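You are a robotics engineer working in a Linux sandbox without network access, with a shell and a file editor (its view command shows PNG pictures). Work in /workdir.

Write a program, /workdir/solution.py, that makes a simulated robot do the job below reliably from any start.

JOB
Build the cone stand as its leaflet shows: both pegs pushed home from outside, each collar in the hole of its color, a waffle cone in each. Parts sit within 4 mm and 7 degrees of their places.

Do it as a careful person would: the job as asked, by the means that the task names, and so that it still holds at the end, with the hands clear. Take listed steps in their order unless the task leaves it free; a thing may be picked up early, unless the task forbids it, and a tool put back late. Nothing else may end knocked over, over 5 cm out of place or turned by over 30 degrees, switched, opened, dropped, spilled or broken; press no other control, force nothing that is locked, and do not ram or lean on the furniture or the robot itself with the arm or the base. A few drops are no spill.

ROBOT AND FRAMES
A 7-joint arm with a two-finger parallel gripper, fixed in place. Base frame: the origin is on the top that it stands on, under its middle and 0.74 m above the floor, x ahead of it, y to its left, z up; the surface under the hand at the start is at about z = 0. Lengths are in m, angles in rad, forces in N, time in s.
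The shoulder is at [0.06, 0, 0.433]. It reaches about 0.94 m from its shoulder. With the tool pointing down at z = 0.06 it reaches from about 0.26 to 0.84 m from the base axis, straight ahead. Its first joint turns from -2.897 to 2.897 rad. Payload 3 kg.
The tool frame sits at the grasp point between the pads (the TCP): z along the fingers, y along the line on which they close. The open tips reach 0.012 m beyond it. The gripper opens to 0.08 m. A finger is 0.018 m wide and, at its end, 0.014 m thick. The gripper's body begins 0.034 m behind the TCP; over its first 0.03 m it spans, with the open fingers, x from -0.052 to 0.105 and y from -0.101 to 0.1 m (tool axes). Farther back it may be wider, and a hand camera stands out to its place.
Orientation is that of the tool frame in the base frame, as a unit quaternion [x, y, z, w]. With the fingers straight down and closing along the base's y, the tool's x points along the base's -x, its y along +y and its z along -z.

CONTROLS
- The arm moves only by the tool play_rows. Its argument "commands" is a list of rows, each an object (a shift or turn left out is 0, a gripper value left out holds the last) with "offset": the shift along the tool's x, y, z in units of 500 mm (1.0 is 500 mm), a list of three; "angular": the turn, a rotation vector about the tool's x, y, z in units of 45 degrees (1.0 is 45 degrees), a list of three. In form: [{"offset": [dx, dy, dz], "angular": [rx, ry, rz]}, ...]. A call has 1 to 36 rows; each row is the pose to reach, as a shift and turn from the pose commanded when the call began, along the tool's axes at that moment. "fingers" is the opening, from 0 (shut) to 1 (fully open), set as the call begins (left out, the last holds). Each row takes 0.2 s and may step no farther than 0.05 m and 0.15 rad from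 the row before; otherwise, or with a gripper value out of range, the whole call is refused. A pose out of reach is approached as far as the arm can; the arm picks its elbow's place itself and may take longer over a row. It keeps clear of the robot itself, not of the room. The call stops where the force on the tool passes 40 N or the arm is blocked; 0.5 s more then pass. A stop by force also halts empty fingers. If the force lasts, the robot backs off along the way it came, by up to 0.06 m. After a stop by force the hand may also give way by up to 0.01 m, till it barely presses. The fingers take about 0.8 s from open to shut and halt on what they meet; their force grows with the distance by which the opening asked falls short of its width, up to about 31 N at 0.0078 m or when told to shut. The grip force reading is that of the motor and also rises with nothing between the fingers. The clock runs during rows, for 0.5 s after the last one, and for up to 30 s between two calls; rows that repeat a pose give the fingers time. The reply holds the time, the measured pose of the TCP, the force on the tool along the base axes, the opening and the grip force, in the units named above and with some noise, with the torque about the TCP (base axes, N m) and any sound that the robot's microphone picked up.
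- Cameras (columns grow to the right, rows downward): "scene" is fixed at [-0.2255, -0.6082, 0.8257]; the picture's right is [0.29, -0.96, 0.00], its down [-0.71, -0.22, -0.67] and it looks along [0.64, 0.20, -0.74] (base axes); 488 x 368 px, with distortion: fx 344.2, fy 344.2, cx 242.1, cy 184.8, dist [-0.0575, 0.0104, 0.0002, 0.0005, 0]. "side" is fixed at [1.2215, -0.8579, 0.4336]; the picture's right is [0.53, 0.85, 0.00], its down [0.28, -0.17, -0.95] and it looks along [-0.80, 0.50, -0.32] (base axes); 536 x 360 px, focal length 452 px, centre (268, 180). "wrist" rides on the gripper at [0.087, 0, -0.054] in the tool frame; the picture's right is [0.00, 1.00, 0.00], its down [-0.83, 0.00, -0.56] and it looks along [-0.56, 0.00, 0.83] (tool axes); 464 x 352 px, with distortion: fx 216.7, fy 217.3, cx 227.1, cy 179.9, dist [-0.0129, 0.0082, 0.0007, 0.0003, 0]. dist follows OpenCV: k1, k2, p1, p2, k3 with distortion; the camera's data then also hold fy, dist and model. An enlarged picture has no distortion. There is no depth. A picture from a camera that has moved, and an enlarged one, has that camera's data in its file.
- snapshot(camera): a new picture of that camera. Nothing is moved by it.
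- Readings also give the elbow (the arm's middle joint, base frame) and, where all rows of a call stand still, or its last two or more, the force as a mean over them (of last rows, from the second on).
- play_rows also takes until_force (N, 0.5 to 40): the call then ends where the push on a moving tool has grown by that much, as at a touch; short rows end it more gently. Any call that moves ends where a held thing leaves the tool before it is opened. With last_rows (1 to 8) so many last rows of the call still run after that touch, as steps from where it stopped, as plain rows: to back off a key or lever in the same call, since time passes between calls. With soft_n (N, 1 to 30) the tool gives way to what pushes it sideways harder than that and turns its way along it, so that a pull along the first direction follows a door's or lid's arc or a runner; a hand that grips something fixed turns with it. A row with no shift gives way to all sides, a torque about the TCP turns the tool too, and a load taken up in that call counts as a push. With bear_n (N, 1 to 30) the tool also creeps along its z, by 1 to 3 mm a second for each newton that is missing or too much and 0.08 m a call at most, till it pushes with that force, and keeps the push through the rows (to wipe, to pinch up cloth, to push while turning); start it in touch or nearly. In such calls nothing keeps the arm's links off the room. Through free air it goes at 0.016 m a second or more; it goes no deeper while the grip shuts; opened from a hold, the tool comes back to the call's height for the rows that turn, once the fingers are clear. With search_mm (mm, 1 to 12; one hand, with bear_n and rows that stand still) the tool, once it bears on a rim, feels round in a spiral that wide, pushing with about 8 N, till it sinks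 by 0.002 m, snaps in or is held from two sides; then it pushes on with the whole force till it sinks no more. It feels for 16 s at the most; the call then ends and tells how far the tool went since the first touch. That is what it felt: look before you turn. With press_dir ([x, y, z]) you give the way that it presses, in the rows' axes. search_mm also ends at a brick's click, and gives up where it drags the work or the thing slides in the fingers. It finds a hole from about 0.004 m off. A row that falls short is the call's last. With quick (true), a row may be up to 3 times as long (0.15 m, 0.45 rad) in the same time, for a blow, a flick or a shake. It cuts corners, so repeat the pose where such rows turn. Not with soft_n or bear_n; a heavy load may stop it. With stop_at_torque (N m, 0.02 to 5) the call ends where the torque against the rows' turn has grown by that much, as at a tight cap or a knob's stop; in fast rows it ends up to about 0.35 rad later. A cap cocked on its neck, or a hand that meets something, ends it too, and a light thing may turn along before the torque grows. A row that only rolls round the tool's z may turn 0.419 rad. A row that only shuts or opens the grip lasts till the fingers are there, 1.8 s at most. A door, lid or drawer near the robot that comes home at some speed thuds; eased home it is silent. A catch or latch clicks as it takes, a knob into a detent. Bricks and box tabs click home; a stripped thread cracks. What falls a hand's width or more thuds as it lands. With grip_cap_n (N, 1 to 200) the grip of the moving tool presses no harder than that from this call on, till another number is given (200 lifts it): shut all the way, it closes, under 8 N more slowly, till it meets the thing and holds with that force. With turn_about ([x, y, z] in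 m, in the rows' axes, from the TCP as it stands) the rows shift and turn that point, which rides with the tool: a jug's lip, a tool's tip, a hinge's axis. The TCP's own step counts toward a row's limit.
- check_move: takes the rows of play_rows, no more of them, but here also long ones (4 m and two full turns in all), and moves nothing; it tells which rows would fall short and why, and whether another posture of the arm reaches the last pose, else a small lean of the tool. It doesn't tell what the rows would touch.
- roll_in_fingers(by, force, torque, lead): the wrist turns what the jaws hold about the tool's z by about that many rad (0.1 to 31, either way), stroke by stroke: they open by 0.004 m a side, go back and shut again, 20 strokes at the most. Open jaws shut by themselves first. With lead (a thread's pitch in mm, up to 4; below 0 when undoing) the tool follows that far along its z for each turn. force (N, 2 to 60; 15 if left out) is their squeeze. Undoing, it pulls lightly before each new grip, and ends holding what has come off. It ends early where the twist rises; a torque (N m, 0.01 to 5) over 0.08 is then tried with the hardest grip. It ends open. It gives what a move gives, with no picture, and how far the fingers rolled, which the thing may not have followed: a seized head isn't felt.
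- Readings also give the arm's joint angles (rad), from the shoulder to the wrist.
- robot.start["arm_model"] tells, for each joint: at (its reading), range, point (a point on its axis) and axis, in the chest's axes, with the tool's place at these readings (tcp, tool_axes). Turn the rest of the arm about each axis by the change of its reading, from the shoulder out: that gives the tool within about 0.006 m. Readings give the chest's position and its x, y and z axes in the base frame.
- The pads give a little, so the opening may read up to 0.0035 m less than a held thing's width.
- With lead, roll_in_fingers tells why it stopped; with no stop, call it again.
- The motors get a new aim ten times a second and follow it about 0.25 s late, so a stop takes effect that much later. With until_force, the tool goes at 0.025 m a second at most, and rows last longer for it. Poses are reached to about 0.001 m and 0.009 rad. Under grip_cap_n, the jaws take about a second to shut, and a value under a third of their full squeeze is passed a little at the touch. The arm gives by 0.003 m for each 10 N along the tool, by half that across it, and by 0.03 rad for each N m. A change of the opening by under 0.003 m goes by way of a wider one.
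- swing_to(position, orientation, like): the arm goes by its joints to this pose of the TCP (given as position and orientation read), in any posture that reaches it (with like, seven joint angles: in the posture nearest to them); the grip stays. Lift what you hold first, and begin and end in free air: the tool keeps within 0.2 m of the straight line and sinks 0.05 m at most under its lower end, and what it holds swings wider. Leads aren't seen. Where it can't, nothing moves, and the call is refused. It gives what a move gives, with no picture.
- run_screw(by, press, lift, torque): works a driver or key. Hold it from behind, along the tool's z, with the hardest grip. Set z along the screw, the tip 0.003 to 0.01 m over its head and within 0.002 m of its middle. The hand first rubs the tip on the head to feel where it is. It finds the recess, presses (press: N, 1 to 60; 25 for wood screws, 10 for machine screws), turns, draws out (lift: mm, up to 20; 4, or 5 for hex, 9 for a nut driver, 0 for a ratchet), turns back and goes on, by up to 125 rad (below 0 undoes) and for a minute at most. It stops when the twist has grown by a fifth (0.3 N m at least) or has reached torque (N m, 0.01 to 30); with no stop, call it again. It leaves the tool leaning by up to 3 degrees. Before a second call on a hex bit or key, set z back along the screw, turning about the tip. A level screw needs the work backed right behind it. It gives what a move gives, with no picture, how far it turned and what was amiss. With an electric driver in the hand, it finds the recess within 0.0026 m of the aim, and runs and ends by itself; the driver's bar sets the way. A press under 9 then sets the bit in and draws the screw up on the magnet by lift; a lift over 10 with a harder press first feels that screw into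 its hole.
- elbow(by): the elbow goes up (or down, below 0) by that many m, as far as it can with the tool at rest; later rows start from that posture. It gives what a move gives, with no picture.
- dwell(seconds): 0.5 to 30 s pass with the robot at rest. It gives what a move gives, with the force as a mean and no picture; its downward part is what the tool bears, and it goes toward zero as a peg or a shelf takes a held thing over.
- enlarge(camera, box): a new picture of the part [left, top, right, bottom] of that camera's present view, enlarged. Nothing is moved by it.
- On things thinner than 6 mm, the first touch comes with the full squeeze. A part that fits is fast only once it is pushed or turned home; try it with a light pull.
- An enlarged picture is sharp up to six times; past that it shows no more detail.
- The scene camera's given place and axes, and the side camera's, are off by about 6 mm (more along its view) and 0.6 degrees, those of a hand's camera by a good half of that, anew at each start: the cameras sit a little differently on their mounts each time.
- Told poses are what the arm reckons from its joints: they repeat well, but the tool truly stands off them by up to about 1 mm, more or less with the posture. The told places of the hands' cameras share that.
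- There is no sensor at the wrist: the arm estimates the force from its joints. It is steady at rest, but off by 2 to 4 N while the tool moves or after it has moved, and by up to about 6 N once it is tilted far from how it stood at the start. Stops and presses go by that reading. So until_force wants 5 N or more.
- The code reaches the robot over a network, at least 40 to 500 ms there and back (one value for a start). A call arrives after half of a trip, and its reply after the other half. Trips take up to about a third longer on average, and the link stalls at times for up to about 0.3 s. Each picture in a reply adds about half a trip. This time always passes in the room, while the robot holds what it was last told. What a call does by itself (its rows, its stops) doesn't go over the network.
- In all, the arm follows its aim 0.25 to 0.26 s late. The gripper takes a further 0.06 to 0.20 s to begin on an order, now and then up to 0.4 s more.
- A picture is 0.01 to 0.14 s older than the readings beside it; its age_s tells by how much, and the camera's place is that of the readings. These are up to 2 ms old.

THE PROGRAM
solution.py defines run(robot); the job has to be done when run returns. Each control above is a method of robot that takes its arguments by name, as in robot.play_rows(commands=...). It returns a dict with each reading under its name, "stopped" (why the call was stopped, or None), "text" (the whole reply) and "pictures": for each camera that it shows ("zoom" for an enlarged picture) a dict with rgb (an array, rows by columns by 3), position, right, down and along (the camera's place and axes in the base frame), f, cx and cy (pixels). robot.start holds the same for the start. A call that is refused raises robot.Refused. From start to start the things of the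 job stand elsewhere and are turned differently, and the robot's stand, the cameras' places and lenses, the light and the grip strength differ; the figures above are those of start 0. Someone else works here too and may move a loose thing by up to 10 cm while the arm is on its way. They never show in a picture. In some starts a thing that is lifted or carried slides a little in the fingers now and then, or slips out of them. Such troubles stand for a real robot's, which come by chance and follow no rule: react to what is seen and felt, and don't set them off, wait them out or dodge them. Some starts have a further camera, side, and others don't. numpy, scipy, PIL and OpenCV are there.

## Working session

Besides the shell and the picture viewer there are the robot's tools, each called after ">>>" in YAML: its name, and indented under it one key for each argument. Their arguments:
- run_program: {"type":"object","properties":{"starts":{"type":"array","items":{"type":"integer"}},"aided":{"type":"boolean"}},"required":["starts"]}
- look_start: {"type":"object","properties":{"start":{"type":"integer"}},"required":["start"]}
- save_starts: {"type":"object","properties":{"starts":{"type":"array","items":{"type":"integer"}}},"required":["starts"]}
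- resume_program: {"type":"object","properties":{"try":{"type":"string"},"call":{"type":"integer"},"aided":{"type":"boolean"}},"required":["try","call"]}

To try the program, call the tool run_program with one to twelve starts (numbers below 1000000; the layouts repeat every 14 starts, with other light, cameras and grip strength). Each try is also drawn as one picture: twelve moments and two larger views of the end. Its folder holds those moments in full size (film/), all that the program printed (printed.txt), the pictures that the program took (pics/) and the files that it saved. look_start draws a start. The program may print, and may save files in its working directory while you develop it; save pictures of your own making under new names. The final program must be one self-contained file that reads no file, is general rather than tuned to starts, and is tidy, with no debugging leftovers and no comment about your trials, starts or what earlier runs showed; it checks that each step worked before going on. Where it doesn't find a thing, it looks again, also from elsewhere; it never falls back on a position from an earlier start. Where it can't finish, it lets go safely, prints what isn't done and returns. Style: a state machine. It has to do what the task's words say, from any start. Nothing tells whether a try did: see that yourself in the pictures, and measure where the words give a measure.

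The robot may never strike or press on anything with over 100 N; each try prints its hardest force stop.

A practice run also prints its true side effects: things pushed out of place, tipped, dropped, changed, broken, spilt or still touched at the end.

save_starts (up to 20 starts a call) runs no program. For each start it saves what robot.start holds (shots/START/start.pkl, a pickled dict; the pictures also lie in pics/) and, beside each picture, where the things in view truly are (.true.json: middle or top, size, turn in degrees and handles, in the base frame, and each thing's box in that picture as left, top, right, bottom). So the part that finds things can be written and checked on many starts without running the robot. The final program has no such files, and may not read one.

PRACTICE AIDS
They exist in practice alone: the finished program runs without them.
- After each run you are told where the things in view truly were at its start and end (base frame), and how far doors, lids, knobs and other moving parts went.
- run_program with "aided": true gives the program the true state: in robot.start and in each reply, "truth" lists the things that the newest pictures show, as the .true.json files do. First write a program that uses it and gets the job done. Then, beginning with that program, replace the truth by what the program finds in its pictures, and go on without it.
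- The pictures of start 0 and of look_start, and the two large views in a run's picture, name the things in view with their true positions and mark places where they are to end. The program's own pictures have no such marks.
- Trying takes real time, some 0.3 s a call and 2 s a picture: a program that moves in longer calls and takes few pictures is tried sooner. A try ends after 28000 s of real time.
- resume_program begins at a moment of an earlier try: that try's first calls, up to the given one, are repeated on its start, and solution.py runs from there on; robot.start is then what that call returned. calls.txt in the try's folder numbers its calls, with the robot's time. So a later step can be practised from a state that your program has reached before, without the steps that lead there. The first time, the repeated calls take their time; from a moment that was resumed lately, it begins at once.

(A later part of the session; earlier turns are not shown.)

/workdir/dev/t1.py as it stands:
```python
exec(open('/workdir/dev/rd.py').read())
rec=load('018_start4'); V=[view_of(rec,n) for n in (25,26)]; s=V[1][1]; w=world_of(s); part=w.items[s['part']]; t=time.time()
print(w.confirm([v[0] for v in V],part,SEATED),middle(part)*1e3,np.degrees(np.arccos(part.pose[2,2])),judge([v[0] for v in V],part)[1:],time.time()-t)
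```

```bash
cd /workdir; cat src/c_vision.py
```

```text
# ---------------------------------------------------------------- seeing

# Hue of each tint against the white of the table: log(red / green), log(blue / green) and log(brightness),
# and how far each of these may stray.
PALETTE = {
    SLATE: ((-0.02, 0.04, -1.1), (0.13, 0.15, 0.8)),
    STEEL: ((0.01, -0.02, -0.75), (0.16, 0.24, 0.7)),
    GREEN: ((-0.29, -0.14, -0.6), (0.21, 0.2, 1.0)),
    WOOD: ((0.23, -0.46, -0.4), (0.16, 0.28, 0.7)),
    WALNUT: ((0.18, -0.16, -1.2), (0.22, 0.3, 1.15)),
    BROWN: ((0.28, -0.3, -1.4), (0.22, 0.38, 1.3)),
    WAFFLE: ((0.35, -0.65, -0.4), (0.17, 0.3, 0.9)),
    PURPLE: ((0.33, 0.53, -0.7), (0.25, 0.33, 1.1)),
    PINK: ((0.68, 0.26, -0.4), (0.35, 0.22, 1.0)),
    BLACK: ((0.04, -0.12, -1.7), (0.3, 0.3, 1.0)),
    BLUE: ((-0.16, 0.52, -0.6), (0.3, 0.32, 1.1)),
    TABLE: ((0, 0, 0), (0.1, 0.15, 0.55)),
}

LYING = np.array([30 * MM, 30 * MM, 0.3 * MM, 0.002, 0.002, 0.5])
FREE = np.array([10 * MM, 10 * MM, 10 * MM, 0.2, 0.2, 0.2])
WIDE = (6, 4, 2.5, 1.5, 1, 1)

Match = namedtuple('Match', 'pose support colour seen evidence')


def told_pose(picture):
    return from_axes(picture['position'], picture['right'], picture['down'], picture['along'])


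def table_white(rgb):
    """The colour of the table, from a picture that shows much of it."""
    pixels = rgb.reshape(-1, 3)[::7]
    low, high = np.percentile(pixels.min(1), (60, 90))
    return np.median(pixels[(pixels.min(1) >= low) & (pixels.min(1) <= high)], 0)


def ridge_layers(normals):
    """Which of 8 directions in a picture each normal is nearest to."""
    return np.round(np.arctan2(normals[..., 1], normals[..., 0]) * 8 / np.pi).astype(int) % 8


class View:
    """An undistorted picture.  The camera truly stands at told @ mount."""

    def __init__(self, picture, mount, white, hand):
        self.told = told_pose(picture)
        self.camera = self.told @ mount
        self.f, self.centre = picture['f'], np.array([picture['cx'], picture['cy']])
        self.rgb = np.asarray(picture['rgb'], np.float32) / 255
        self.size = np.array(self.rgb.shape[1::-1])
        self.white = table_white(self.rgb) if white is None else white
        self.fingers, self.blockers = [hand], []
        self.spreads = {}
        lab = cv2.GaussianBlur(cv2.cvtColor(self.rgb, cv2.COLOR_RGB2Lab), (0, 0), 1.0)
        self.slopes = [cv2.Sobel(lab, -1, 1 - k, k, scale=1 / 8) for k in (0, 1)]
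        self.grain = float(np.percentile(norm(self.slopes[0]), 35))

    @property
    def eye(self):
        return self.camera[:3, 3]

    def project(self, points):
        """Pixels of points in the room, and their distances along the camera's axis."""
        axes = self.camera[:3, :3].T
        local = axes @ points.reshape(-1, 3).T - axes @ self.eye[:, None]
        depth = np.maximum(local[2], 1e-3)
        pixels = (local[:2] * (self.f / depth) + self.centre[:, None]).reshape(2, *points.shape[:-1])
        return np.moveaxis(pixels, 0, -1), depth.reshape(points.shape[:-1])

    def covers(self, pixels):
        column, row = np.moveaxis(pixels, -1, 0)
        return (column > 2) & (column < self.size[0] - 3) & (row > 2) & (row < self.size[1] - 3)

    def normals(self, points, directions):
        """Directions in the picture across edges in the room."""
        along = self.project(points + 1e-4 * directions)[0] - self.project(points)[0]
        return unit(along[..., ::-1] * (-1, 1))

    def eye_in(self, frame):
        return carry(inverse(frame), self.eye[None])[0]

    def in_sight(self, points):
        """Which points in the room are in the picture and not behind a blocker."""
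        free = self.covers(self.project(points)[0])
        for blocker in self.fingers + self.blockers:
            free[free] = ~blocker.shape.hides(carry(inverse(blocker.pose), points[free]), self.eye_in(blocker.pose))
        return free

    def edges(self, thing):
        edges = thing.shape.edges(self.eye_in(thing.pose))
        return edges[self.in_sight(carry(thing.pose, edges[:, :3]))]

    def skin(self, thing, count):
        skin = some(thing.shape.skin, 3 * count)
        skin = skin[~thing.shape.hides(skin[:, :3], self.eye_in(thing.pose))]
        return skin[self.in_sight(carry(thing.pose, skin[:, :3]))]

    @cached_property
    def hues(self):
        red, green, blue = np.moveaxis(np.log(cv2.GaussianBlur(self.rgb, (0, 0), 1.2) / self.white + 0.04), -1, 0)
        return np.dstack([red - green, blue - green, np.maximum(np.maximum(red, green), blue)])

    @cached_property
    def tints(self):
        """For each tint, how well each pixel goes with it."""
        maps = np.zeros((TABLE + 1,) + self.rgb.shape[:2], np.float32)
        for tint, (usual, leeway) in PALETTE.items():
            maps[tint] = 1 / (1 + (((self.hues - usual) / leeway) ** 2).sum(-1) ** 3)
        return maps

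    @cached_property
    def ridges(self):
        """For each of 8 directions, how clearly an edge runs across it at each pixel."""
        across, down = self.slopes
        whole = (across ** 2 + down ** 2).sum(-1) + 1e-9
        maps = []
        for angle in np.arange(8) * np.pi / 8:
            part = ((across * np.float32(np.cos(angle)) + down * np.float32(np.sin(angle))) ** 2).sum(-1)
            maps.append(part / (part + (4 * self.grain + 0.4) ** 2) * (part / whole) ** 3)
        return np.array(maps)

    def spread(self, pixels):
        """The ridges, widened by so many pixels."""
        if pixels not in self.spreads:
            widen = np.ones((2 * pixels + 1,) * 2, np.uint8)
            self.spreads[pixels] = np.array([cv2.GaussianBlur(cv2.dilate(m, widen), (0, 0), 0.6 * pixels + 0.5)
                                             for m in self.ridges])
        return self.spreads[pixels]

    def average(self, maps, layers, pixels):
        """The mean of the maps over rows of pixels; what is out of the picture counts little."""
        column, row = np.moveaxis((pixels + 0.5).astype(int), -1, 0)
        found = maps.take((layers * self.size[1] + row) * self.size[0] + column, mode='clip')
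        return np.where(self.covers(pixels), found, 0.25).mean(-1)

    def colour_score(self, poses, skin):
        return self.average(self.tints, skin[:, 3].astype(int), self.project(carry(poses, skin[:, :3]))[0])

    def edge_score(self, poses, edges, slack):
        points = carry(poses, edges[:, :3])
        pixels, depth = self.project(points)
        normals = self.normals(points, edges[:, 3:] @ poses[..., :3, :3].swapaxes(-1, -2))
        return self.average(self.spread(int(slack * self.f / depth.mean() + 0.5)), ridge_layers(normals), pixels)

    def claimed(self):
        """For each direction of the ridges, the pixels at which the blockers have edges."""
        marks = np.zeros(self.ridges.shape, np.uint8)
        for blocker in self.blockers:
            edges = blocker.shape.edges(self.eye_in(blocker.pose))
            along = edges[:, 3:] @ blocker.pose[:3, :3].T
            points = carry(blocker.pose, edges[:, :3]) + span(0.4, 0.2)[:, None, None] * blocker.shape.step * along
            pixels, layers = self.project(points)[0], ridge_layers(self.normals(points, along))
            inside = self.covers(pixels)
            column, row = (pixels[inside] + 0.5).astype(int).T
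            marks[(layers[inside] + np.array([[-1], [0], [1]])) % 8, row, column] = 1
        widen = np.ones((5, 5) if self.f > 300 else (3, 3), np.uint8)
        return np.array([cv2.dilate(layer, widen) for layer in marks])

    def unexplained(self):
        """The view without the ridges that the blockers account for."""
        view = copy(self)
        view.ridges, view.spreads = self.ridges * (1 - np.float32(0.8) * self.claimed()), {}
        return view

    def trace(self, thing, reach):
        """Seeks the picture's edges across those of the thing, within reach.

        Gives the thing's edge points in sight, the pixels found for them, the directions sought in and
        whether anything was found.
        """
        edges = self.edges(thing)
        points = carry(thing.pose, edges[:, :3])
        pixels, depth = self.project(points)
        normals = self.normals(points, edges[:, 3:] @ thing.pose[:3, :3].T)
        if not len(points):
            return edges[:, :3], pixels, normals, np.zeros(0, bool)
        reach = np.clip(reach * self.f / depth, 2.0, 40)[:, None]
        steps = np.arange(-int(reach.max()) - 2, int(reach.max()) + 3)
        along = normals[:, ::-1] * (-1, 1)
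        lines = (pixels + np.array([-2, 0, 2])[:, None, None] * along)[:, :, None] + normals[:, None] * steps[:, None]
        lines = lines.astype(np.float32)
        slopes = np.stack([np.mean([cv2.remap(slope, line, None, cv2.INTER_LINEAR) for line in lines], 0)
                           for slope in self.slopes], -1)
        size, askew = (norm((slopes * way[:, None, None]).sum(-1)) for way in (normals, along))
        before, here, after, steps = size[:, :-2], size[:, 1:-1], size[:, 2:], steps[1:-1]
        peaks = (here >= before) & (here > after) & (np.abs(steps) <= reach)
        peaks &= (here > 2 * self.grain + 0.15) & (here > 2.2 * askew[:, 1:-1])
        merit = peaks * here / (here + 4 * self.grain + 1) * np.exp(-1.4 * (steps / reach) ** 2)
        best = np.arange(len(merit)), merit.argmax(1)
        between = 0.5 * (before - after)[best] / np.minimum((before - 2 * here + after)[best], -1e-9)
        found = pixels + normals * (steps[best[1]] + np.clip(between, -0.5, 0.5))[:, None]
        return edges[:, :3], found, normals, peaks[best]

    def misfit(self, frame, traced):
        """How far traced points lie off their edges (in m, at the thing), with their places and the way off."""
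        points, found, normals, _ = traced
        world = carry(frame, points)
        pixels, depth = self.project(world)
        outward = np.c_[normals, -((pixels - self.centre) * normals).sum(1) / self.f] @ self.camera[:3, :3].T
        return ((pixels - found) * normals).sum(1) * depth / self.f, world, outward, depth / self.f

    def bears_out(self, thing):
        """For the thing's edge points in sight: whether an edge is found there, the way across, and the trace."""
        traced = self.trace(thing, 1.0 * MM)
        off, _, outward, pixel = self.misfit(thing.pose, traced)
        return traced[3] & (np.abs(off) < np.maximum(0.6 * MM, 1.2 * pixel)), outward, traced

    def borrowed(self, thing):
        """The share of the edges found for the thing that a blocker accounts for just as well."""
        hits, _, (_, pixels, normals, _) = self.bears_out(thing)
        return self.average(self.claimed(), ridge_layers(normals[hits]), pixels[hits]) if hits.any() else 0


def fit(views, thing, leeway, basis=None, reaches=(2.5, 1.5, 1.0, 1.0), mount=False):
    """Moves the thing's model onto the edges in the views, within a leeway along and about the axes of a basis.

    With mount, the camera's seat on the hand is corrected too.
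    """
    shape, start = thing.shape, thing.pose
    basis = pose(middle(thing)) if basis is None else basis
    weights = np.r_[1 / leeway, np.repeat([1 / (4 * MM), 1 / 0.01], 3) if mount else []] ** 2
    change, cameras = np.zeros(len(weights)), [view.camera for view in views]
    frame = start
    for reach in reaches:
        traces = [view.trace(Thing(shape, frame), reach * MM) for view in views]
        for _ in range(3):
            stiffness, pull = np.diag(weights), -weights * change
            for view, traced in zip(views, traces):
                off, world, outward, pixel = view.misfit(frame, traced)
                slopes = [motion_slopes(basis, world, outward)]
                slopes = np.hstack(slopes + [-motion_slopes(view.camera, world, outward)] * mount)
                scale = np.maximum(0.2 * reach * MM, 0.5 * pixel)
                trust = traced[3] / (1 + (off / scale) ** 2) / np.maximum(0.6 * MM, 1.5 * pixel) ** 2
                stiffness += slopes.T @ (slopes * trust[:, None])
                pull -= slopes.T @ (off * trust)
            change += np.linalg.solve(stiffness, pull)
            frame = basis @ pose(change[:3], change[3:6]) @ inverse(basis) @ start
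            for view, camera in zip(views, cameras) if mount else ():
                view.camera = camera @ pose(change[6:9], change[9:])
    return judge(views, Thing(shape, frame))


def motion_slopes(basis, points, directions):
    """How far points go along their directions for a shift along, or a turn about, each axis of a basis."""
    return np.c_[directions @ basis[:3, :3], np.cross(points - basis[:3, 3], directions) @ basis[:3, :3]]


def judge(views, thing):
    """How well the views bear the thing out.

    support is the share of its edges in sight that are found, and is held down where those that run one way
    are missing.  colour is the share of its surface that has the right hue, seen the share of its edges that
    is in sight, and evidence the length of the edges found, less half of those missed.
    """
    hits, outward = (np.concatenate(rows) for rows in zip(*[view.bears_out(thing)[:2] for view in views]))
    weights = (unit(outward[:, :2]) @ spin(2, np.arange(6) * np.pi / 6)[:, :2, 0].T) ** 4
    weakest = ((hits @ weights + 2) / (weights.sum(0) + 4)).min()
    colours = [view.colour_score(thing.pose, skin) for view in views if len(skin := view.skin(thing, 100))]
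    return Match(thing.pose, min(hits.sum() / (len(hits) + 5), weakest + 0.25), np.mean(colours or [0]),
                 len(hits) / len(views) / len(thing.shape.creases), (1.5 * hits - 0.5).sum() * thing.shape.step)


def nudged(views, thing, leeway, basis, shifts):
    """Close fits from poses shifted along the axes of a basis, as an edge is easily taken for its neighbour."""
    return [fit(views, Thing(thing.shape, pose(basis[:3, :3] @ shift) @ thing.pose), leeway, basis, (1.0, 1.0))
            for shift in shifts]


def slide(views, thing, reach, step, basis):
    """The pose that suits the views best among those within reach along and about the axes of a basis."""
    offsets = grid(*map(span, reach, step / np.repeat([1, thing.shape.radius], 3)))
    poses = basis @ pose(offsets[:, :3], offsets[:, 3:]) @ inverse(basis) @ thing.pose
    scores = -0.02 * norm(offsets / (np.array(reach) + 1e-9))
    for view in views:
        edges, skin = some(view.edges(thing), 110), view.skin(thing, 30)
        if len(edges) >= 8 and len(skin) >= 2:
            scores += np.concatenate([view.edge_score(part, edges, step / 2) + 0.3 * view.colour_score(part, skin)
                                      for part in np.array_split(poses, 1 + len(poses) // 3000)])
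    return Thing(thing.shape, poses[scores.argmax()])


def narrow_down(views, thing, reach, basis):
    """Seeks the thing coarsely, then finely, within reach along and about the axes of a basis."""
    reach = np.array(reach, float)
    for step in (max(3 * MM, reach[:3].max() / 7), 1.5 * MM):
        thing = slide(views, thing, reach, step, basis)
        reach = np.minimum(reach, step * np.repeat([1, 1.5 / thing.shape.radius], 3))
    return thing


def locate(views, thing, reach, turn):
    """Fits a thing that lies within reach and turn of where it is thought to lie."""
    turn *= thing.shape.headings(thing.pose) > 1
    return fit(views, narrow_down(views, thing, (reach, reach, 0, 0, 0, turn), pose(middle(thing))), LYING)


def askew(views, thing):
    """Fits a thing that lies near where it is thought to lie, but may be tilted, higher or lower."""
    def tip(start, shift, rise, step):
        tilt = shift / start.shape.radius
        return slide(views, start, (shift, shift, rise, tilt, tilt, 0), step, pose(middle(start)))

    for _ in range(4):
        before, thing = thing, tip(thing, 22.5 * MM, 18 * MM, 4.5 * MM)
        if deviation(thing, before.pose)[1] * thing.shape.radius < 12 * MM:
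            break
    return fit(views, tip(thing, 4.5 * MM, 3 * MM, 1.5 * MM), FREE)


def guesses(views, shape, rest, places, step, count):
    """The poses, lying in this rest at one of the places, whose colours and edges suit the views best."""
    above = carry(inverse(rest), 2 * UP[None])[0]
    skin = some(shape.skin, 600)
    if len(np.unique(skin[:, 3])) > 1:
        skin = skin[~shape.hides(skin[:, :3], above)]
    tints, counts = np.unique(skin[:, 3], return_counts=True)
    skin = np.vstack([some(skin[skin[:, 3] == tint], int(np.ceil(30 * number / len(skin))))
                      for tint, number in zip(tints, counts)])
    hull = cv2.convexHull(carry(rest, shape.points)[:, :2].astype(np.float32))[:, 0]
    border = some(np.concatenate(np.linspace(hull, np.roll(hull, 1, 0), 6)), 24)
    border = np.c_[border * (1 + 2 * step / np.abs(hull).max(0)), np.zeros(len(border))]
    border = np.c_[carry(inverse(rest), border), np.full(len(border), tints[counts.argmax()])]
    edges = shape.edges(above)
    views = [view.unexplained() for view in views]

    def rate(poses, count):
        return sum(view.colour_score(poses, skin) - 0.5 * view.colour_score(poses, border)
                   + 2 * view.edge_score(poses, some(edges, count), 0.6 * step) for view in views)

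    period = shape.headings(rest)
    turns = spin(2, np.arange(0, period, min(0.3, 1.5 * step / shape.radius)) if period > 1 else [0.0]) @ rest
    places = pose(places)
    best = np.argsort(-np.concatenate([rate(places @ turn, 20) for turn in turns]))[:4000]
    poses = places[best % len(places)] @ turns[best // len(places)]
    scores, middles, found = rate(poses, 100), middle(Thing(shape, poses)), []
    while len(found) < count and scores.max() > 0:
        found.append(poses[scores.argmax()])
        alike = (poses[:, :3, :3] * found[-1][:3, :3]).sum((1, 2)) > 0
        scores[(norm(middles - middles[scores.argmax()]) < 20 * MM) & (alike | (len(shape.twins) > 1))] = 0
    return found


def discover(views, shape, rest, floor, count):
    """Fits the shape, lying in this rest, at its likeliest places in the views; floor gives places their heights."""
    step = np.clip(shape.radius / 10, 4 * MM, 12 * MM)
    places = floor(views[0].eye[:2] + grid(span(0.7, step), span(0.7, step)))
    places = places[np.any([view.covers(view.project(places)[0]) for view in views], 0)]
    return [locate(views, Thing(shape, guess), 1.5 * step, min(0.3, 1.5 * step / shape.radius))
            for guess in (guesses(views, shape, rest, places, step, count) if len(places) else ())]


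def merit(match):
    return match.support * np.sqrt(match.colour) * min(1, 0.3 + 3 * match.seen)


def outdoes(rival, match, margin=0.07):
    return merit(rival) > merit(match) + margin and rival.evidence > match.evidence


def overturns(shape, rival, match):
    """Whether the rival is clearly better than the match; one that is hardly another pose has to be much better."""
    other = np.greater(deviation(Thing(shape, rival.pose), match.pose), (2 * MM, 3 * DEG)).any()
    return outdoes(rival, match, 0.07 if other else 0.16)
```

```bash
cd /workdir; cat src/b_shapes.py; cat dev/rd.py; cat tmp/t1.py; cat dev/ed.py dev/mk.sh
```

```text
# ---------------------------------------------------------------- models of the parts

AIR, SLATE, STEEL, GREEN, WOOD, WALNUT, BROWN, WAFFLE, PURPLE, PINK, BLACK, BLUE, TABLE = range(13)


class Prism:
    """A prism (in mm) over a rectangle of half sizes a, b with corner radius r, wider at its top by grow."""

    def __init__(self, tint, a, b, bottom, top, x=0, y=0, r=0, grow=0):
        self.tint = tint
        self.middle, self.half = np.array([x, y]) * MM, np.array([a, b]) * MM
        self.bottom, self.top, self.r = bottom * MM, top * MM, r * MM
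        self.slope = grow / (top - bottom)
        self.round = a == b == r

    def holds(self, points):
        x, y = (np.abs(points[..., k] - self.middle[k]) - self.half[k] + self.r for k in (0, 1))
        z = points[..., 2]
        outside = np.hypot(np.maximum(x, 0), np.maximum(y, 0)) - self.r if self.r else np.maximum(x, y)
        return (outside <= self.slope * (z - self.bottom)) & (z >= self.bottom) & (z <= self.top)

    def outline(self, z, step):
        """Points round the prism at this height, and their outward directions."""
        grown = self.slope * (z - self.bottom)
        r = self.r + grown if self.r else 0
        core = self.half + grown - r
        points, angles = [], []
        for side in range(4):
            first, second = (core * [(1, -1), (1, 1), (-1, 1), (-1, -1)][k % 4] for k in (side, side + 1))
            count = int(np.ceil(norm(second - first) / step - 1e-6))
            points += [first + (second - first) * (k + 0.5) / count for k in range(count)]
            angles += [side] * count
            count = int(np.ceil(r * np.pi / 2 / step))
            points += [second] * count
            angles += [side + (k + 0.5) / count for k in range(count)]
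        angles = np.array(angles) * np.pi / 2
        outward = np.c_[np.cos(angles), np.sin(angles), 0 * angles]
        return np.c_[np.array(points) + self.middle, 0 * angles + z] + r * outward, outward

    def heights(self, step):
        count = int(np.ceil((self.top - self.bottom) / step))
        return self.bottom + (self.top - self.bottom) * (np.arange(count) + 0.5) / count

    def edges(self, step):
        """Rows of a point and a direction along the prism's edges."""
        rows = []
        for z in (self.bottom, self.top):
            points, outward = self.outline(z, step)
            rows.append(np.c_[points, np.cross(UP, outward)])
        for corner in grid((-1, 1), (-1, 1)) if not self.r else ():
            z = self.heights(step)
            places = self.middle + corner * (self.half + self.slope * (z[:, None] - self.bottom))
            along = np.r_[corner * self.slope, 1]
            rows.append(np.c_[places, z, np.tile(along / norm(along), (len(z), 1))])
        return np.vstack(rows)

    def contour(self, eye, step):
        """Like edges, for the two lines at which a round prism curves out of sight."""
        off = eye[:2] - self.middle
        cosine = (self.r + self.slope * (eye[2] - self.bottom)) / (norm(off) + 1e-9)
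        rows = [np.empty((0, 6))]
        for side in (-1, 1) if self.round and abs(cosine) < 0.97 else ():
            angle = np.arctan2(off[1], off[0]) + side * np.arccos(cosine)
            outward, z = np.array([np.cos(angle), np.sin(angle)]), self.heights(step)
            places = self.middle + np.outer(self.r + self.slope * (z - self.bottom), outward)
            along = np.r_[outward * self.slope, 1]
            rows.append(np.c_[places, z, np.tile(along / norm(along), (len(z), 1))])
        return np.vstack(rows)

    def skin(self, step):
        """Rows of a point and a direction across the prism's faces."""
        rows = [np.c_[self.outline(z, step)] for z in self.heights(step)]
        for z in (self.bottom, self.top):
            half = self.half + self.slope * (z - self.bottom) - 1e-5
            places = self.middle + grid(span(half[0], step), span(half[1], step))
            points = np.c_[places, np.full(len(places), z)]
            points = points[self.holds(points)]
            rows.append(np.c_[points, np.tile(UP, (len(points), 1))])
        return np.vstack(rows)


def disc(tint, r, bottom, top, x=0, grow=0):
    return Prism(tint, r, r, bottom, top, x=x, r=r, grow=grow)


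Pinch = namedtuple('Pinch', 'at axis width cost')


class Shape:
    """A solid made of prisms; later ones override earlier ones, and those of AIR cut holes.

    Its origin is the middle of its underside as it sits in the stand.  symmetry counts the turns about z
    that leave it alike.  rests are the turns (in degrees) in which it can lie, those that it is best set down
    in first, and leans the turns off a rest from which it falls into it.  It is laid out in the usual one of
    its rests, lifted so far over the tray.  Pinches tell where, along which axis and across what width it can
    be gripped, and squeeze how hard.
    """

    def __init__(self, prisms, step=3, rounding=0, symmetry=1, rests=((0, 0, 0),), leans=(), usual=0, lift=0,
                 pinches=(), squeeze=200):
        self.prisms, self.usual, self.pinches, self.squeeze = prisms, usual, pinches, squeeze
        self.step, self.rounding, self.lift = step * MM, rounding * MM, lift * MM
        self.round = symmetry > 2
        self.twins = spin(2, np.arange(symmetry) * 2 * np.pi / symmetry)
        self.turns, self.leans = (pose(turn=np.array(turns) * DEG) for turns in (rests, ((0, 0, 0), *leans)))
        solids = [p for p in prisms if p.tint != AIR]
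        halves = [p.half + max(p.slope, 0) * (p.top - p.bottom) for p in solids]
        self.low = np.min([np.r_[p.middle - h, p.bottom] for p, h in zip(solids, halves)], 0)
        self.high = np.max([np.r_[p.middle + h, p.top] for p, h in zip(solids, halves)], 0)
        self.middle = (self.low + self.high) / 2
        self.radius = norm(self.high - self.low) / 2
        self.corners = grid(*zip(self.low, self.high))

    def tint_at(self, points):
        tints = np.zeros(points.shape[:-1], int)
        for prism in self.prisms:
            tints[prism.holds(points)] = prism.tint
        return tints

    @cached_property
    def creases(self):
        """The edges at which the surface bends or changes colour, and the way out of those that are square."""
        edges = np.vstack([p.edges(self.step) for p in self.prisms])
        edges = edges[np.sort(np.unique(np.round(edges[:, :3], 4), axis=0, return_index=True)[1])]
        first = unit(np.cross(edges[:, 3:], np.where(np.abs(edges[:, 5:]) > 0.3, [1.0, 0, 0], UP)))
        angles = (np.arange(12)[:, None, None] + 0.4) * np.pi / 6
        probes = np.cos(angles) * first + np.sin(angles) * np.cross(edges[:, 3:], first)
        tints = self.tint_at(edges[:, :3] + 0.3 * MM * probes)
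        solid = (tints != AIR).sum(0)
        painted = tints.max(0) != np.where(tints == AIR, TABLE, tints).min(0)
        outward = unit((probes * (tints == AIR)[..., None]).sum(0)) * (solid == 3)[:, None]
        return np.c_[edges, outward][(solid > 0) & (solid < 12) & ((solid != 6) | painted)]

    def edges(self, eye):
        """Rows of a point and a direction along each line that it shows to an eye in its own frame."""
        edges = np.vstack([self.creases] + [np.pad(p.contour(eye, self.step), ((0, 0), (0, 3)))
                                            for p in self.prisms if p.tint != AIR])
        points, along, outward = np.split(edges, 3, axis=1)
        aside = np.cross(unit(eye - points), along)
        end_on, aside = norm(aside) < 0.25, unit(aside)
        aside *= np.where(self.tint_at(points + 0.2 * MM * aside) == AIR, 1, -1)[:, None]
        shown = ~end_on & ~self.hides(points + 0.2 * MM * aside, eye)
        facing = (aside * outward).sum(1, keepdims=True)
        bulge = np.where(np.abs(facing) > 0.71, aside * np.sign(facing), outward)
        return np.c_[points + self.rounding * (bulge - np.sqrt(2) * outward), along][shown]

    @cached_property
    def skin(self):
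        """Rows of a point on the surface and its tint."""
        rows = np.vstack([p.skin(1.4 * MM) for p in self.prisms])
        inner, outer = (self.tint_at(rows[:, :3] + side * 0.2 * MM * rows[:, 3:]) for side in (-1, 1))
        return np.c_[rows[:, :3], inner + outer][(inner == AIR) != (outer == AIR)]

    @cached_property
    def points(self):
        """A thinner cloud of surface points."""
        points = self.skin[:, :3]
        return points[np.unique(np.round(points / (5 * MM)), axis=0, return_index=True)[1]]

    def grounded(self, turns):
        """The poses with these turns in which it touches the ground, with its middle over the origin."""
        lowest = carry(turns, self.skin[:, :3])[..., 2].min(1)
        return pose(-np.c_[carry(turns, self.middle[None])[:, 0, :2], lowest]) @ turns

    @cached_property
    def rests(self):
        return self.grounded(self.turns)

    @cached_property
    def releases(self):
        """For each rest, the poses in which it may be let go to come to lie so."""
        return [raised(self.grounded(self.leans @ turn), 2 * MM) for turn in self.turns]

    def headings(self, frame):
        """The angle about the vertical after which it looks the same again as it lies."""
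        return 2 * np.pi / (len(self.twins) if abs(frame[2, 2]) > 0.9 else 1)

    def hides(self, points, eye):
        """Which of the points it keeps from an eye; all in its own frame."""
        rays = eye - points
        rays /= norm(rays)[:, None]
        with np.errstate(divide='ignore', invalid='ignore'):
            walls = (np.array([self.low, self.high])[:, None] - points) / rays
        enter = np.maximum(np.nanmax(walls.min(0), 1), 0.8 * MM)
        leave = np.minimum(np.nanmin(walls.max(0), 1), norm(eye - points))
        hidden = enter < leave
        steps = enter[hidden] + (leave - enter)[hidden] * np.linspace(0.01, 0.99, 36)[:, None] ** 1.6
        hidden[hidden] = self.tint_at(points[hidden] + steps[..., None] * rays[hidden]).any(0)
        return hidden


Thing = namedtuple('Thing', 'shape pose')


def middle(thing):
    return carry(thing.pose, thing.shape.middle[None])[..., 0, :]


def aligned(thing, frame):
    """Of the poses in which the thing looks as it does now, the nearest to the frame."""
    if thing.shape.round:
        return thing.pose @ spin(2, heading(inverse(thing.pose) @ frame))
    twins = thing.pose @ thing.shape.twins
    return twins[apart(twins, frame)[1].argmin()]


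def deviation(thing, frame):
    """How far the thing is shifted and turned from lying in the frame."""
    return norm(middle(thing) - middle(Thing(thing.shape, frame))), apart(aligned(thing, frame), frame)[1]


RECESS_X, SLOT_X = 62, 140
RINGS = {PURPLE: -93, PINK: -31, BLACK: 31, BLUE: 93}
COLOUR_NAMES = {PURPLE: 'purple', PINK: 'pink', BLACK: 'black', BLUE: 'blue'}
BOTH = (-1, 1)

FOOT = Shape([Prism(SLATE, 165, 50, 0, 24)]
             + [Prism(AIR, 57.4, 28.4, 16, 24, x=s * RECESS_X) for s in BOTH]
             + [Prism(AIR, 4.6, 20.7, 6, 24, x=s * SLOT_X) for s in BOTH], step=4, symmetry=2)

DISH = Shape([Prism(STEEL, 56, 27, 0, 21.6, r=6.5), Prism(AIR, 53.2, 24.2, 2.3, 21.6, r=5.6)],
             rounding=1.6, symmetry=2, rests=((0, 0, 0), (0, 90, 0), (90, 0, 0), (180, 0, 0)),
             pinches=(Pinch((54.6, 0, 21), 0, 2.8, 0), Pinch((0, 25.6, 21), 1, 2.8, 1), Pinch((0, 0, 11), 1, 54, 2),
                      Pinch((0, 10, 11), 2, 22, 3), Pinch((30, 0, 11), 1, 54, 3)))

UPRIGHT = Shape([Prism(GREEN, 2, 18, 0, 2, grow=2), Prism(GREEN, 4, 20, 2, 18), Prism(GREEN, 4, 28, 18, 100),
                 Prism(GREEN, 4, 15, 100, 128), Prism(GREEN, 4, 15, 128, 130, grow=-2), Prism(AIR, 4, 4.6, 108, 117.4)],
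                step=2, symmetry=2, rests=((0, 90, 0), (0, 0, 0)), usual=1, lift=0.7,
                pinches=(Pinch((0, 0, 116), 0, 8, 0), Pinch((0, 0, 116), 1, 30, 2), Pinch((0, 0, 85), 1, 56, 2)))

RACK = Shape([Prism(GREEN, 162, 29, 0, 8)]
             + [disc(tint, 26.2, 7.5, 8, x=x) for tint, x in RINGS.items()]
             + [disc(AIR, 22.3, 0, 8, x=x) for x in RINGS.values()]
             + [Prism(AIR, 4.8, 15.8, 0, 8, x=s * SLOT_X) for s in BOTH], step=4, rounding=0.3, lift=8,
             pinches=(Pinch((0, 0, 6), 0, 19, 0), Pinch((0, 0, 6), 1, 58, 1)))

PEG = Shape([Prism(WALNUT, 8, 8, 0, 18, x=-10), Prism(WALNUT, 9.1, 4.1, 0, 8.2, x=7.1)], step=1.2, rounding=1,
            rests=((0, 0, 0), (0, -90, 0), (90, 0, 0), (-90, 0, 0), (180, 0, 0)),
            leans=((20, 0, 0), (-20, 0, 0), (0, 20, 0), (0, -20, 0)),
            pinches=(Pinch((-14, 0, 9), 1, 16, 0), Pinch((-10, 0, 9), 1, 16, 1), Pinch((-10, 0, 9), 2, 18, 1),
                     Pinch((-0.5, 0, 4), 0, 35.5, 2)))

COLLARS = {tint: Shape([disc(tint, 21.5, 0, 7.5), disc(tint, 26.4, 7.5, 18), disc(AIR, 15, 0, 18, grow=3.4)],
                       step=2, rounding=0.3, symmetry=24,
                       rests=((0, 0, 0), (0, 90, 0), (180, 0, 0)), leans=((0, 8, 0),),
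                       pinches=(Pinch((0, 0, 13), 1, 53, 0), Pinch((0, 0, 10), 1, 53, 2), Pinch((0, 22, 13), 1, 9, 2)))
           for tint in RINGS}

CONE = Shape([disc(WAFFLE, 3.4, 0, 102, grow=19.2), disc(BROWN, 22.7, 102, 120, grow=3.4),
              disc(BROWN, 3.5, 9, 102, grow=16.5), disc(AIR, 3, 10, 120, grow=19)],
             step=2, symmetry=24, rests=((0, 79.3, 0), (0, 180, 0)), leans=((0, 14.7, 0),), usual=1, squeeze=6,
             pinches=(Pinch((0, 0, 42), 1, 25, 0), Pinch((0, 0, 106), 1, 49, 0)))

CONE_TRAY, PART_TRAY = (Shape([Prism(WOOD, half, 172, 0, 10), Prism(WOOD, half, 4, 10, 34, y=168)], step=6)
                        for half in (100, 119.5))
FITTED_TRAY = Shape(PART_TRAY.prisms + [Prism(WOOD, 35, 3.5, 10, 18, x=80, y=s * 124) for s in BOTH]
                    + [Prism(tint, a, b, 10, 27, x=x, y=105.5)
                       for x in (-85, -30) for tint, a, b in ((WOOD, 12, 29), (AIR, 4.6, 20.7))], step=6)
TRAY_TOP = 10 * MM


def fingers(narrow, wide, margin=0):
    """The room (in the tool frame) that the fingers sweep between two openings, with a margin in mm."""
    inner, outer = narrow / MM / 2, wide / MM / 2
    return [Prism(BLACK, x + margin, (outer - inner + thick) / 2 + margin, back, front,
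                  y=s * ((outer + inner + thick) / 2 + set_back))
            for s in BOTH for x, thick, set_back, back, front in ((9, 14.5, 0, -8, 12), (10.5, 21, 4, -34, -8))]


def palm(margin=0):
    """The gripper's body and its camera."""
    blocks = ((21, 102, -60, -34, 0), (31, 102, -140, -60, 0), (17, 18, -81, -43, -36),
              (19, 15, -83, -47, 91), (30, 7, -98, -68, 50))
    return [Prism(BLACK, a + margin, b + margin, back - margin, front + margin, x=x) for a, b, back, front, x in blocks]


def cloud(prisms, step):
    return np.vstack([rows[:, :3] for p in prisms for rows in (p.edges(step), p.skin(step))])
import sys; _a=sys.argv; sys.argv=['x']; __name__='x'
exec(open('/workdir/dev/fits.py').read()); sys.argv=_a
def world_of(s):
    w=World()
    for i,(p,l,r) in zip(w.items,s['items']): i.pose,i.last,i.refuted=p,l,list(r)
    if s['back'] is not None: w.trays[0].shape=FITTED_TRAY
    w.back=s['back']; return w
def state_of(rec,name,n=None): return [e for e in rec[1:] if e[0]=='state' and e[1]==name and (n is None or e[2]==n)][-1][3]
exec(open('/workdir/dev/rd.py').read())
np.set_printoptions(suppress=True,precision=2,linewidth=200)
import glob
for d in sorted(glob.glob('/workdir/runs/024*')+glob.glob('/workdir/runs/03[123]*'))[int(sys.argv[1])::2]:
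    rec=pickle.load(open(d+'/rec.pkl','rb')); st=None; ns=[]; 
    for e in rec[1:]:
        if e[0]=='state':
            st=e[1]
            if e[3]['back'] is not None: break
            last=e[3]
        if e[0]=='view' and e[3]['cal']>0: ns.append(e[1])
    views=[view_of(rec,n)[0] for n in ns]; w=world_of(last); out=[]
    for t in w.trays:
        w.single_out(views,t)
        P=t.pose if t.pose[1,1]>0 else t.pose@spin(2,np.pi)
        ms=[locate(views,Thing(t.shape,P@spin(2,a)),12*MM,2*DEG) for a in (0,np.pi)]
        out.append('%s ev %.2f %.2f sup %.2f %.2f'%('ok ' if t.pose[1,1]>0 else 'BAD',ms[0].evidence,ms[1].evidence,ms[0].support,ms[1].support))
    print(d[-11:],len(ns),' | '.join(out),flush=True)
def sub(f,a,b):
    s=open('/workdir/src/'+f).read(); assert s.count(a)==1,(f,a,s.count(a)); open('/workdir/src/'+f,'w').write(s.replace(a,b))
def cut(f,a,b,new):
    s=open('/workdir/src/'+f).read(); assert s.count(a)==1,(f,a,s.count(a)); i=s.index(a); j=s.index(b,i); open('/workdir/src/'+f,'w').write(s[:i]+new+s[j:])
#!/bin/bash
# mk.sh [final | 'RESUME tuple']
cd /workdir
if [ "$1" = final ]; then cat src/*.py > solution.py; else (cat src/*.py dev/hook.py; echo "RESUME=${1:-None}") > solution.py; fi
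python3 -m py_compile solution.py && wc -l solution.py
```

```bash
cd /workdir; (python3 tmp/t1.py 0 & python3 tmp/t1.py 1; wait) 2>&1 | sort; cat dev/hook.py
```

```text
024_start27 4 ok  ev 2.00 1.12 sup 0.63 0.52 | ok  ev 4.41 2.88 sup 0.82 0.67
024_start28 4 ok  ev 2.35 1.14 sup 0.79 0.55 | ok  ev 3.05 2.04 sup 0.81 0.68
024_start29 4 ok  ev 2.05 0.99 sup 0.73 0.54 | ok  ev 3.21 1.82 sup 0.82 0.58
024_start30 4 ok  ev 1.73 0.73 sup 0.61 0.46 | ok  ev 4.00 2.96 sup 0.76 0.70
024_start31 4 ok  ev 2.67 1.52 sup 0.81 0.62 | ok  ev 3.37 2.30 sup 0.81 0.70
024_start38 4 ok  ev 1.86 1.15 sup 0.63 0.53 | ok  ev 4.09 3.03 sup 0.79 0.74
031_start32 4 ok  ev 2.71 1.46 sup 0.82 0.61 | ok  ev 3.05 2.08 sup 0.79 0.69
031_start33 4 ok  ev 2.10 0.61 sup 0.73 0.45 | ok  ev 3.44 1.82 sup 0.85 0.56
031_start34 4 ok  ev 2.11 0.88 sup 0.74 0.51 | ok  ev 3.30 1.84 sup 0.83 0.57
031_start35 4 ok  ev 2.65 1.67 sup 0.81 0.65 | ok  ev 3.61 1.89 sup 0.85 0.57
031_start36 4 ok  ev 1.04 0.89 sup 0.52 0.50 | ok  ev 4.45 2.83 sup 0.83 0.67
031_start37 4 ok  ev 2.00 1.27 sup 0.65 0.54 | ok  ev 4.43 2.03 sup 0.82 0.52
032_start39 4 ok  ev 1.72 0.82 sup 0.61 0.47 | ok  ev 4.26 2.44 sup 0.79 0.60
032_start40 4 ok  ev 2.45 0.92 sup 0.77 0.49 | ok  ev 3.33 2.16 sup 0.84 0.69
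032_start41 4 ok  ev 2.02 1.10 sup 0.63 0.51 | ok  ev 4.37 2.81 sup 0.81 0.66
032_start42 4 ok  ev 2.32 1.06 sup 0.78 0.53 | ok  ev 3.40 2.21 sup 0.86 0.72
032_start43 4 ok  ev 0.83 0.25 sup 0.48 0.38 | ok  ev 4.09 2.47 sup 0.79 0.63
032_start44 4 ok  ev 1.92 0.99 sup 0.64 0.50 | ok  ev 4.33 2.93 sup 0.79 0.68
033_start45 4 ok  ev 2.71 1.57 sup 0.82 0.64 | ok  ev 3.41 2.26 sup 0.82 0.70
033_start46 4 ok  ev 2.42 1.11 sup 0.76 0.54 | ok  ev 2.92 2.00 sup 0.77 0.64
033_start47 4 ok  ev 2.21 1.01 sup 0.75 0.54 | ok  ev 3.55 1.61 sup 0.86 0.49
033_start48 4 BAD ev 1.06 0.98 sup 0.51 0.51 | ok  ev 3.61 2.11 sup 0.73 0.52
033_start49 4 ok  ev 2.70 1.47 sup 0.81 0.61 | ok  ev 3.65 1.60 sup 0.86 0.48
033_start50 4 ok  ev 1.15 1.02 sup 0.53 0.51 | ok  ev 4.39 3.17 sup 0.82 0.70
033_start51 4 ok  ev 2.66 1.55 sup 0.80 0.62 | ok  ev 3.37 1.68 sup 0.84 0.51
033_start52 10 BAD ev 5.63 4.84 sup 0.68 0.64 | ok  ev 9.92 7.31 sup 0.78 0.69


# ======== development hook
import pickle, time, os, traceback
_LOG=open('dev.txt','w'); _REC=[]; _T0=time.process_time()
np.set_printoptions(suppress=True,linewidth=200,precision=1)
NAMES={FOOT:'foot',DISH:'dish',UPRIGHT:'upright',PEG:'peg',RACK:'rack',CONE:'cone',PART_TRAY:'ptray',FITTED_TRAY:'ftray',CONE_TRAY:'ctray',**{COLLARS[t]:COLOUR_NAMES[t] for t in RINGS}}
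SHAPES={v:k for k,v in NAMES.items()}
TNAMES={'slate foot':'foot','drip dish':'dish','upright':'upright','locking peg':'peg','cone rack':'rack','waffle cone':'cone','cone collar':'collar'}
def log(*a): print(*a,file=_LOG,flush=True)
class Spy:
    def __init__(s,robot): s.r=robot; s.n=0; s.start=robot.start; s.Refused=robot.Refused; s.truth=None; s.pics=0; s.old={}
    def __getattr__(s,name):
        def call(**kw):
            r=getattr(s.r,name)(**kw); s.n+=1
            if name=='enlarge':
                s.truth=r.get('truth'); s.pics+=1; s.pic=r['pictures']['zoom']
                for t in s.truth or ():
                    old=s.old.setdefault(t['name'],[]); c=np.array(t['centre'])
                    if s.pics>1 and not any(norm(c-o)<0.0035 for o in old): log('     TRUTH',t['name'],c*1e3,'yaw',t['yaw'],'tilt',t['tilt'])
                    if not any(norm(c-o)<0.0035 for o in old): old.append(c)
            else:
                extra=[l for l in r['text'].split('\n') if l.split(':')[0] not in ('clock','position','orientation','contact_force','moment','gripper_width','finger_force','joint angles','elbow','chest position','chest axes',"joints allow a turn about the tool's z of") and not l.startswith('mean force')]
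                o=' '.join('%s=%s'%(k[:5],'%.2f'%v if isinstance(v,float) else v) for k,v in kw.items() if k not in('commands','press_dir','like','orientation','position'))
                log('   #%d t%.0f'%(s.n,r['clock']),name if name!='play_rows' else len(kw['commands']),o or '',np.array(r['position'])*1e3,'F',np.array(r['contact_force']),'w%.1f'%(r['gripper_width']*1e3),'q357 %.1f %.1f %.1f %.1f'%tuple(np.array(r['joint angles'])[[2,4,5,6]]),('STOP '+str(r['stopped'])[:150]) if r['stopped'] else '',' | '.join(x[:170] for x in extra))
            return r
        return call
def _truth(B,thing):
    T=B.arm.robot.truth
    if not T or thing.pose is None: return ''
    n=NAMES[thing.shape]; n='collar' if thing.shape in COLLARS.values() else n
    C=[t for t in T if TNAMES.get(t['name'])==n]
    if not C: return ''
    m=middle(thing)-B.arm.drift; t=min(C,key=lambda t:norm(m-t['centre']))
    yaw=np.degrees(np.arctan2(thing.pose[1,0],thing.pose[0,0]))
    return 'ERR %s yaw %.1f tilt %.1f/%s'%((m-t['centre'])*1e3,(yaw-t['yaw']+90)%180-90,np.degrees(np.arccos(np.clip(thing.pose[2,2],-1,1))),t['tilt'])
_last={}
_judge=judge
def judge(views,thing):
    m=_judge(views,thing); _last[thing.pose.tobytes()]=m; return m
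def _m(item):
    m=_last.get(item.pose.tobytes()) if item.pose is not None else None
    return 'sup %.2f col %.2f seen %.2f'%m[1:4] if m else ''
def _state(B):
    w=B.world
    return dict(items=[(i.pose,i.last,list(i.refuted)) for i in w.items],back=w.back,mount=B.mount,white=B.white,cal=B.calibrations,seat=B.arm.seat,drift=B.arm.drift,
        slot=SLOTS.index(B.slot) if B.slot else None,part=w.items.index(B.part) if B.part else None,move=tuple(B.move) if B.move else None,holding=B.holding,interim=B.interim,tool=B.arm.tool,width=B.arm.width,joints=B.arm.joints)
def _restore(B,s):
    w=B.world
    for i,(p,l,r) in zip(w.items,s['items']): i.pose,i.last,i.refuted=p,l,list(r)
    if s['back'] is not None: w.trays[0].shape=FITTED_TRAY
    w.back,B.mount,B.white,B.calibrations,B.arm.seat,B.arm.drift=s['back'],s['mount'],s['white'],s['cal'],s['seat'],s['drift']
    B.slot=None if s['slot'] is None else SLOTS[s['slot']]; B.part=None if s['part'] is None else w.items[s['part']]
    B.move=s['move'] and Move(*s['move']); B.holding,B.interim=s['holding'],s['interim']; B.arm.tool,B.arm.width,B.arm.joints=s['tool'],s['width'],s['joints']
def _wrap(B):
    R=B.arm.robot
    def state(name):
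        f=getattr(B,name)
        def g():
            _REC.append(('state',name,R.n,_state(B)))
            log('== %s #%d cpu%.0f %s%s'%(name,R.n,time.process_time()-_T0,B.slot.name if B.slot else '',' (interim)' if B.interim else ''))
            try: nxt=f()
            except Trouble as e: log('!! TROUBLE',e); raise
            if name=='plan' and B.move and nxt==B.inspect:
                a,b=B.part.pose@B.move.grasp,B.move.goal@B.move.grasp
                log('   plan',NAMES[B.part.shape],'interim' if B.interim else '','w%.0f'%(B.move.width*1e3),*['%s tilt %.0f cam %.0f'%(t[:3,3]*1e3,np.degrees(np.arccos(-t[2,2]*0.999999))*np.sign(t[2,0]),np.degrees(np.arctan2(t[1,0],t[0,0]))) for t in (a,b)])
            if name=='calibrate': log('   mount',B.mount[:3,3]*1e3,rotvec(B.mount)*1e3,'drift',B.arm.drift*1e3,'seat',B.arm.seat[:3,3]*1e3,_m(B.world.foot),_truth(B,B.world.foot))
            return nxt
        g.__name__=name; setattr(B,name,g)
    for n in 'search calibrate choose plan shove inspect pick lift carry align redirect set_aside insert release push_home check review recover give_up finish'.split(): state(n)
    look=B.look
    def look2(points):
        v=look(points); v.n=R.pics; _REC.append(('view',R.pics,dict(R.pic),_state(B),R.truth)); log('   pic %d #%d f%.0f'%(R.pics,R.n,v.f)); return v
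    B.look=look2
    confirm=B.world.confirm
    def confirm2(views,item,*a):
        before=item.pose; r=confirm(views,item,*a); _REC.append(('fit',views[-1].n,NAMES[item.shape],before,item.pose,r))
        log('     %s %s %s d %s %.1f %s'%(NAMES[item.shape],r,_m(item),(middle(item)-middle(Thing(item.shape,before)))*1e3,deviation(item,before)[1]/DEG,_truth(B,item))); return r
    B.world.confirm=confirm2
    find=B.world.find
    def find2(views,items,*a):
        H=find(views,items,*a); view=views[-1]
        for h in H[:3]:
            if any(i.pose is None and i.shape is h.shape for i in items): log('     hint',NAMES[h.shape],middle(h)*1e3,_truth(B,h))
        for i in items:
            if i.pose is not None: _REC.append(('fit',view.n,NAMES[i.shape],i.pose,i.pose,True)); log('     found',NAMES[i.shape],middle(i)*1e3,_m(i),_truth(B,i))
        log('     missing',[NAMES[i.shape] for i in items if i.pose is None]); return H
    B.world.find=find2
    disp=B.world.displaced
    def disp2(*a):
        r=disp(*a)
        if r: log('     DISPLACED')
        return r
    B.world.displaced=disp2
    fih=B.find_in_hand
    def fih2(view):
        before,g=B.part.pose,B.move.grasp; r=fih(view); d=inverse(B.move.grasp)@g; _REC.append(('fit',view.n,NAMES[B.part.shape],before,B.part.pose,r))
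        log('     in hand %s %s d %s %s %s'%(r,_m(B.part),d[:3,3]*1e3,rotvec(d)/DEG,_truth(B,B.part))); return r
    B.find_in_hand=fih2
def run(robot):
    R=Spy(robot); resumed=None
    if RESUME:
        rec=pickle.load(open('/workdir/runs/%s/rec.pkl'%RESUME[0],'rb')); R.start=rec[0]; R.n=RESUME[1]
        resumed=[e for e in rec[1:] if e[0]=='state' and e[2]==RESUME[1] and (len(RESUME)<3 or e[1]==RESUME[2])][0]
    _REC.append({k:v for k,v in R.start.items()})
    B=Builder(R); _wrap(B)
    if resumed:
        _restore(B,resumed[3]); B.arm.reading=pose(-B.arm.drift)@B.arm.tool; first=[getattr(B,resumed[1])]; search=B.search
        def search2(): return (first.pop() if first else search)()
        search2.__name__='search'; B.search=search2
    try: B.build()
    except Exception: log(traceback.format_exc()); raise
    finally:
        pickle.dump(_REC,open('rec.pkl','wb'))
        if B.world.back is not None:
            for s in SLOTS:
                p=B.world.occupant(s)
                if p: d=deviation(p,B.world.base()@s.place); log('END',s.name,'%.1f mm %.1f deg'%(d[0]*1e3,d[1]/DEG))
        print('cpu %.0f calls %d pics %d'%(time.process_time()-_T0,R.n,R.pics))
```

```bash
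cd /workdir; head -60 runs/033_start48/dev.txt | cut -c1-170 | grep -v "^   #"; cat dev/fits.py | head -40
```

```text
== search #0 cpu0 
   pic 1 #2 f216
     found foot [ 445.  -300.3   12.1] sup 0.91 col 0.82 seen 0.60 ERR [-3.  -6.3  0.1] yaw 0.7 tilt 0.0/0
     missing []
== search #2 cpu2 
== calibrate #2 cpu2 
   pic 2 #4 f299
   pic 3 #7 f298
   pic 4 #9 f289
   pic 5 #11 f310
   mount [1.8 0.2 3.7] [-4.   6.2  1.3] drift [ 0.7 -1.3 -0.3] seat [ 86.7  -0.  -54.1] sup 0.91 col 0.82 seen 0.65 ERR [-0.3 -0.6  0.6] yaw 0.9 tilt 0.1/0
== search #11 cpu3 
   pic 6 #13 f246
   pic 7 #15 f255
     found ctray [ 752.2 -338.7   17.1] sup 0.87 col 0.66 seen 0.57 
     missing ['ptray']
== search #15 cpu15 
   pic 8 #18 f268
   pic 9 #20 f234
     found ptray [ 142.7 -346.5   17.5] sup 0.69 col 0.46 seen 0.52 
     found ctray [ 752.2 -338.7   17.1] sup 0.87 col 0.66 seen 0.57 
     missing []
== search #20 cpu19 
== calibrate #20 cpu19 
   pic 10 #22 f222
   pic 11 #24 f216
   pic 12 #28 f222
   pic 13 #30 f222
   mount [1.5 0.6 4.4] [-3.6  7.2  1.4] drift [ 0.7 -1.3  0.1] seat [ 86.6  -0.  -53.7] sup 0.92 col 0.88 seen 0.64 ERR [-0.2 -0.4 -0.1] yaw 0.9 tilt 0.1/0
== search #30 cpu20 
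   pic 14 #32 f275
   pic 15 #36 f270
     ctray True sup 0.59 col 0.62 seen 0.55 d [ 0.2 -7.7 -0.2] 0.1 
     found purple [ 704.  -300.9   19.1] sup 0.89 col 0.86 seen 0.56 ERR [-0.6 -0.7  0. ] yaw 0.6 tilt 0.0/0
     found pink [ 705.2 -469.3   19.1] sup 0.81 col 0.74 seen 0.55 ERR [ 0.6 -1.  -0. ] yaw 5.9 tilt 0.0/0
     found black [ 703.7 -217.    19.2] sup 0.87 col 0.61 seen 0.54 ERR [-1.  -0.8  0.1] yaw -5.9 tilt 0.0/0
     found blue [ 704.6 -385.1   19.1] sup 0.83 col 0.80 seen 0.54 ERR [-0.1 -0.8 -0. ] yaw -0.0 tilt 0.0/0
     found cone [ 799.5 -468.    70.2] sup 0.80 col 0.78 seen 0.84 ERR [0.9 0.2 0.1] yaw -0.7 tilt 179.9/0
     found cone [ 797.7 -216.5   70.1] sup 0.84 col 0.81 seen 0.68 ERR [-0.9 -0.2  0. ] yaw -4.1 tilt 180.0/0
# fits.py RUN pic,pic,... [cols scale] : draws the fits of those pictures
import sys; sys.path.insert(0,'/workdir/dev')
exec(open('/workdir/dev/lib.py').read())
SH={v:k for k,v in NAMES.items()}
def load(run): return pickle.load(open('/workdir/runs/%s/rec.pkl'%run,'rb'))
def view_of(rec,n):
    e=[e for e in rec[1:] if e[0]=='view' and e[1]==n][0]; s=e[3]
    return View(e[2],s['mount'],s['white'],Thing(Shape(fingers(s['width'],s['width']+2*MM,1)),s['tool'])),s,e[4]
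if __name__=='__main__':
    rec=load(sys.argv[1]); ims=[]
    for n in map(int,sys.argv[2].split(',')):
        v,s,T=view_of(rec,abs(n))
        th=[Thing(SH[e[2]],e[4]) for e in rec[1:] if e[0]=='fit' and e[1]==n and e[4] is not None]
        ims.append(draw(v,th,float(sys.argv[4]) if len(sys.argv)>4 else 1,n))
    mont(ims,'/workdir/tmp/a.png',int(sys.argv[3]) if len(sys.argv)>3 else 3)
```

```bash
cd /workdir; python3 dev/fits.py 033_start48 6,7,8,9 2 1.3
```

```text
(no output)
```

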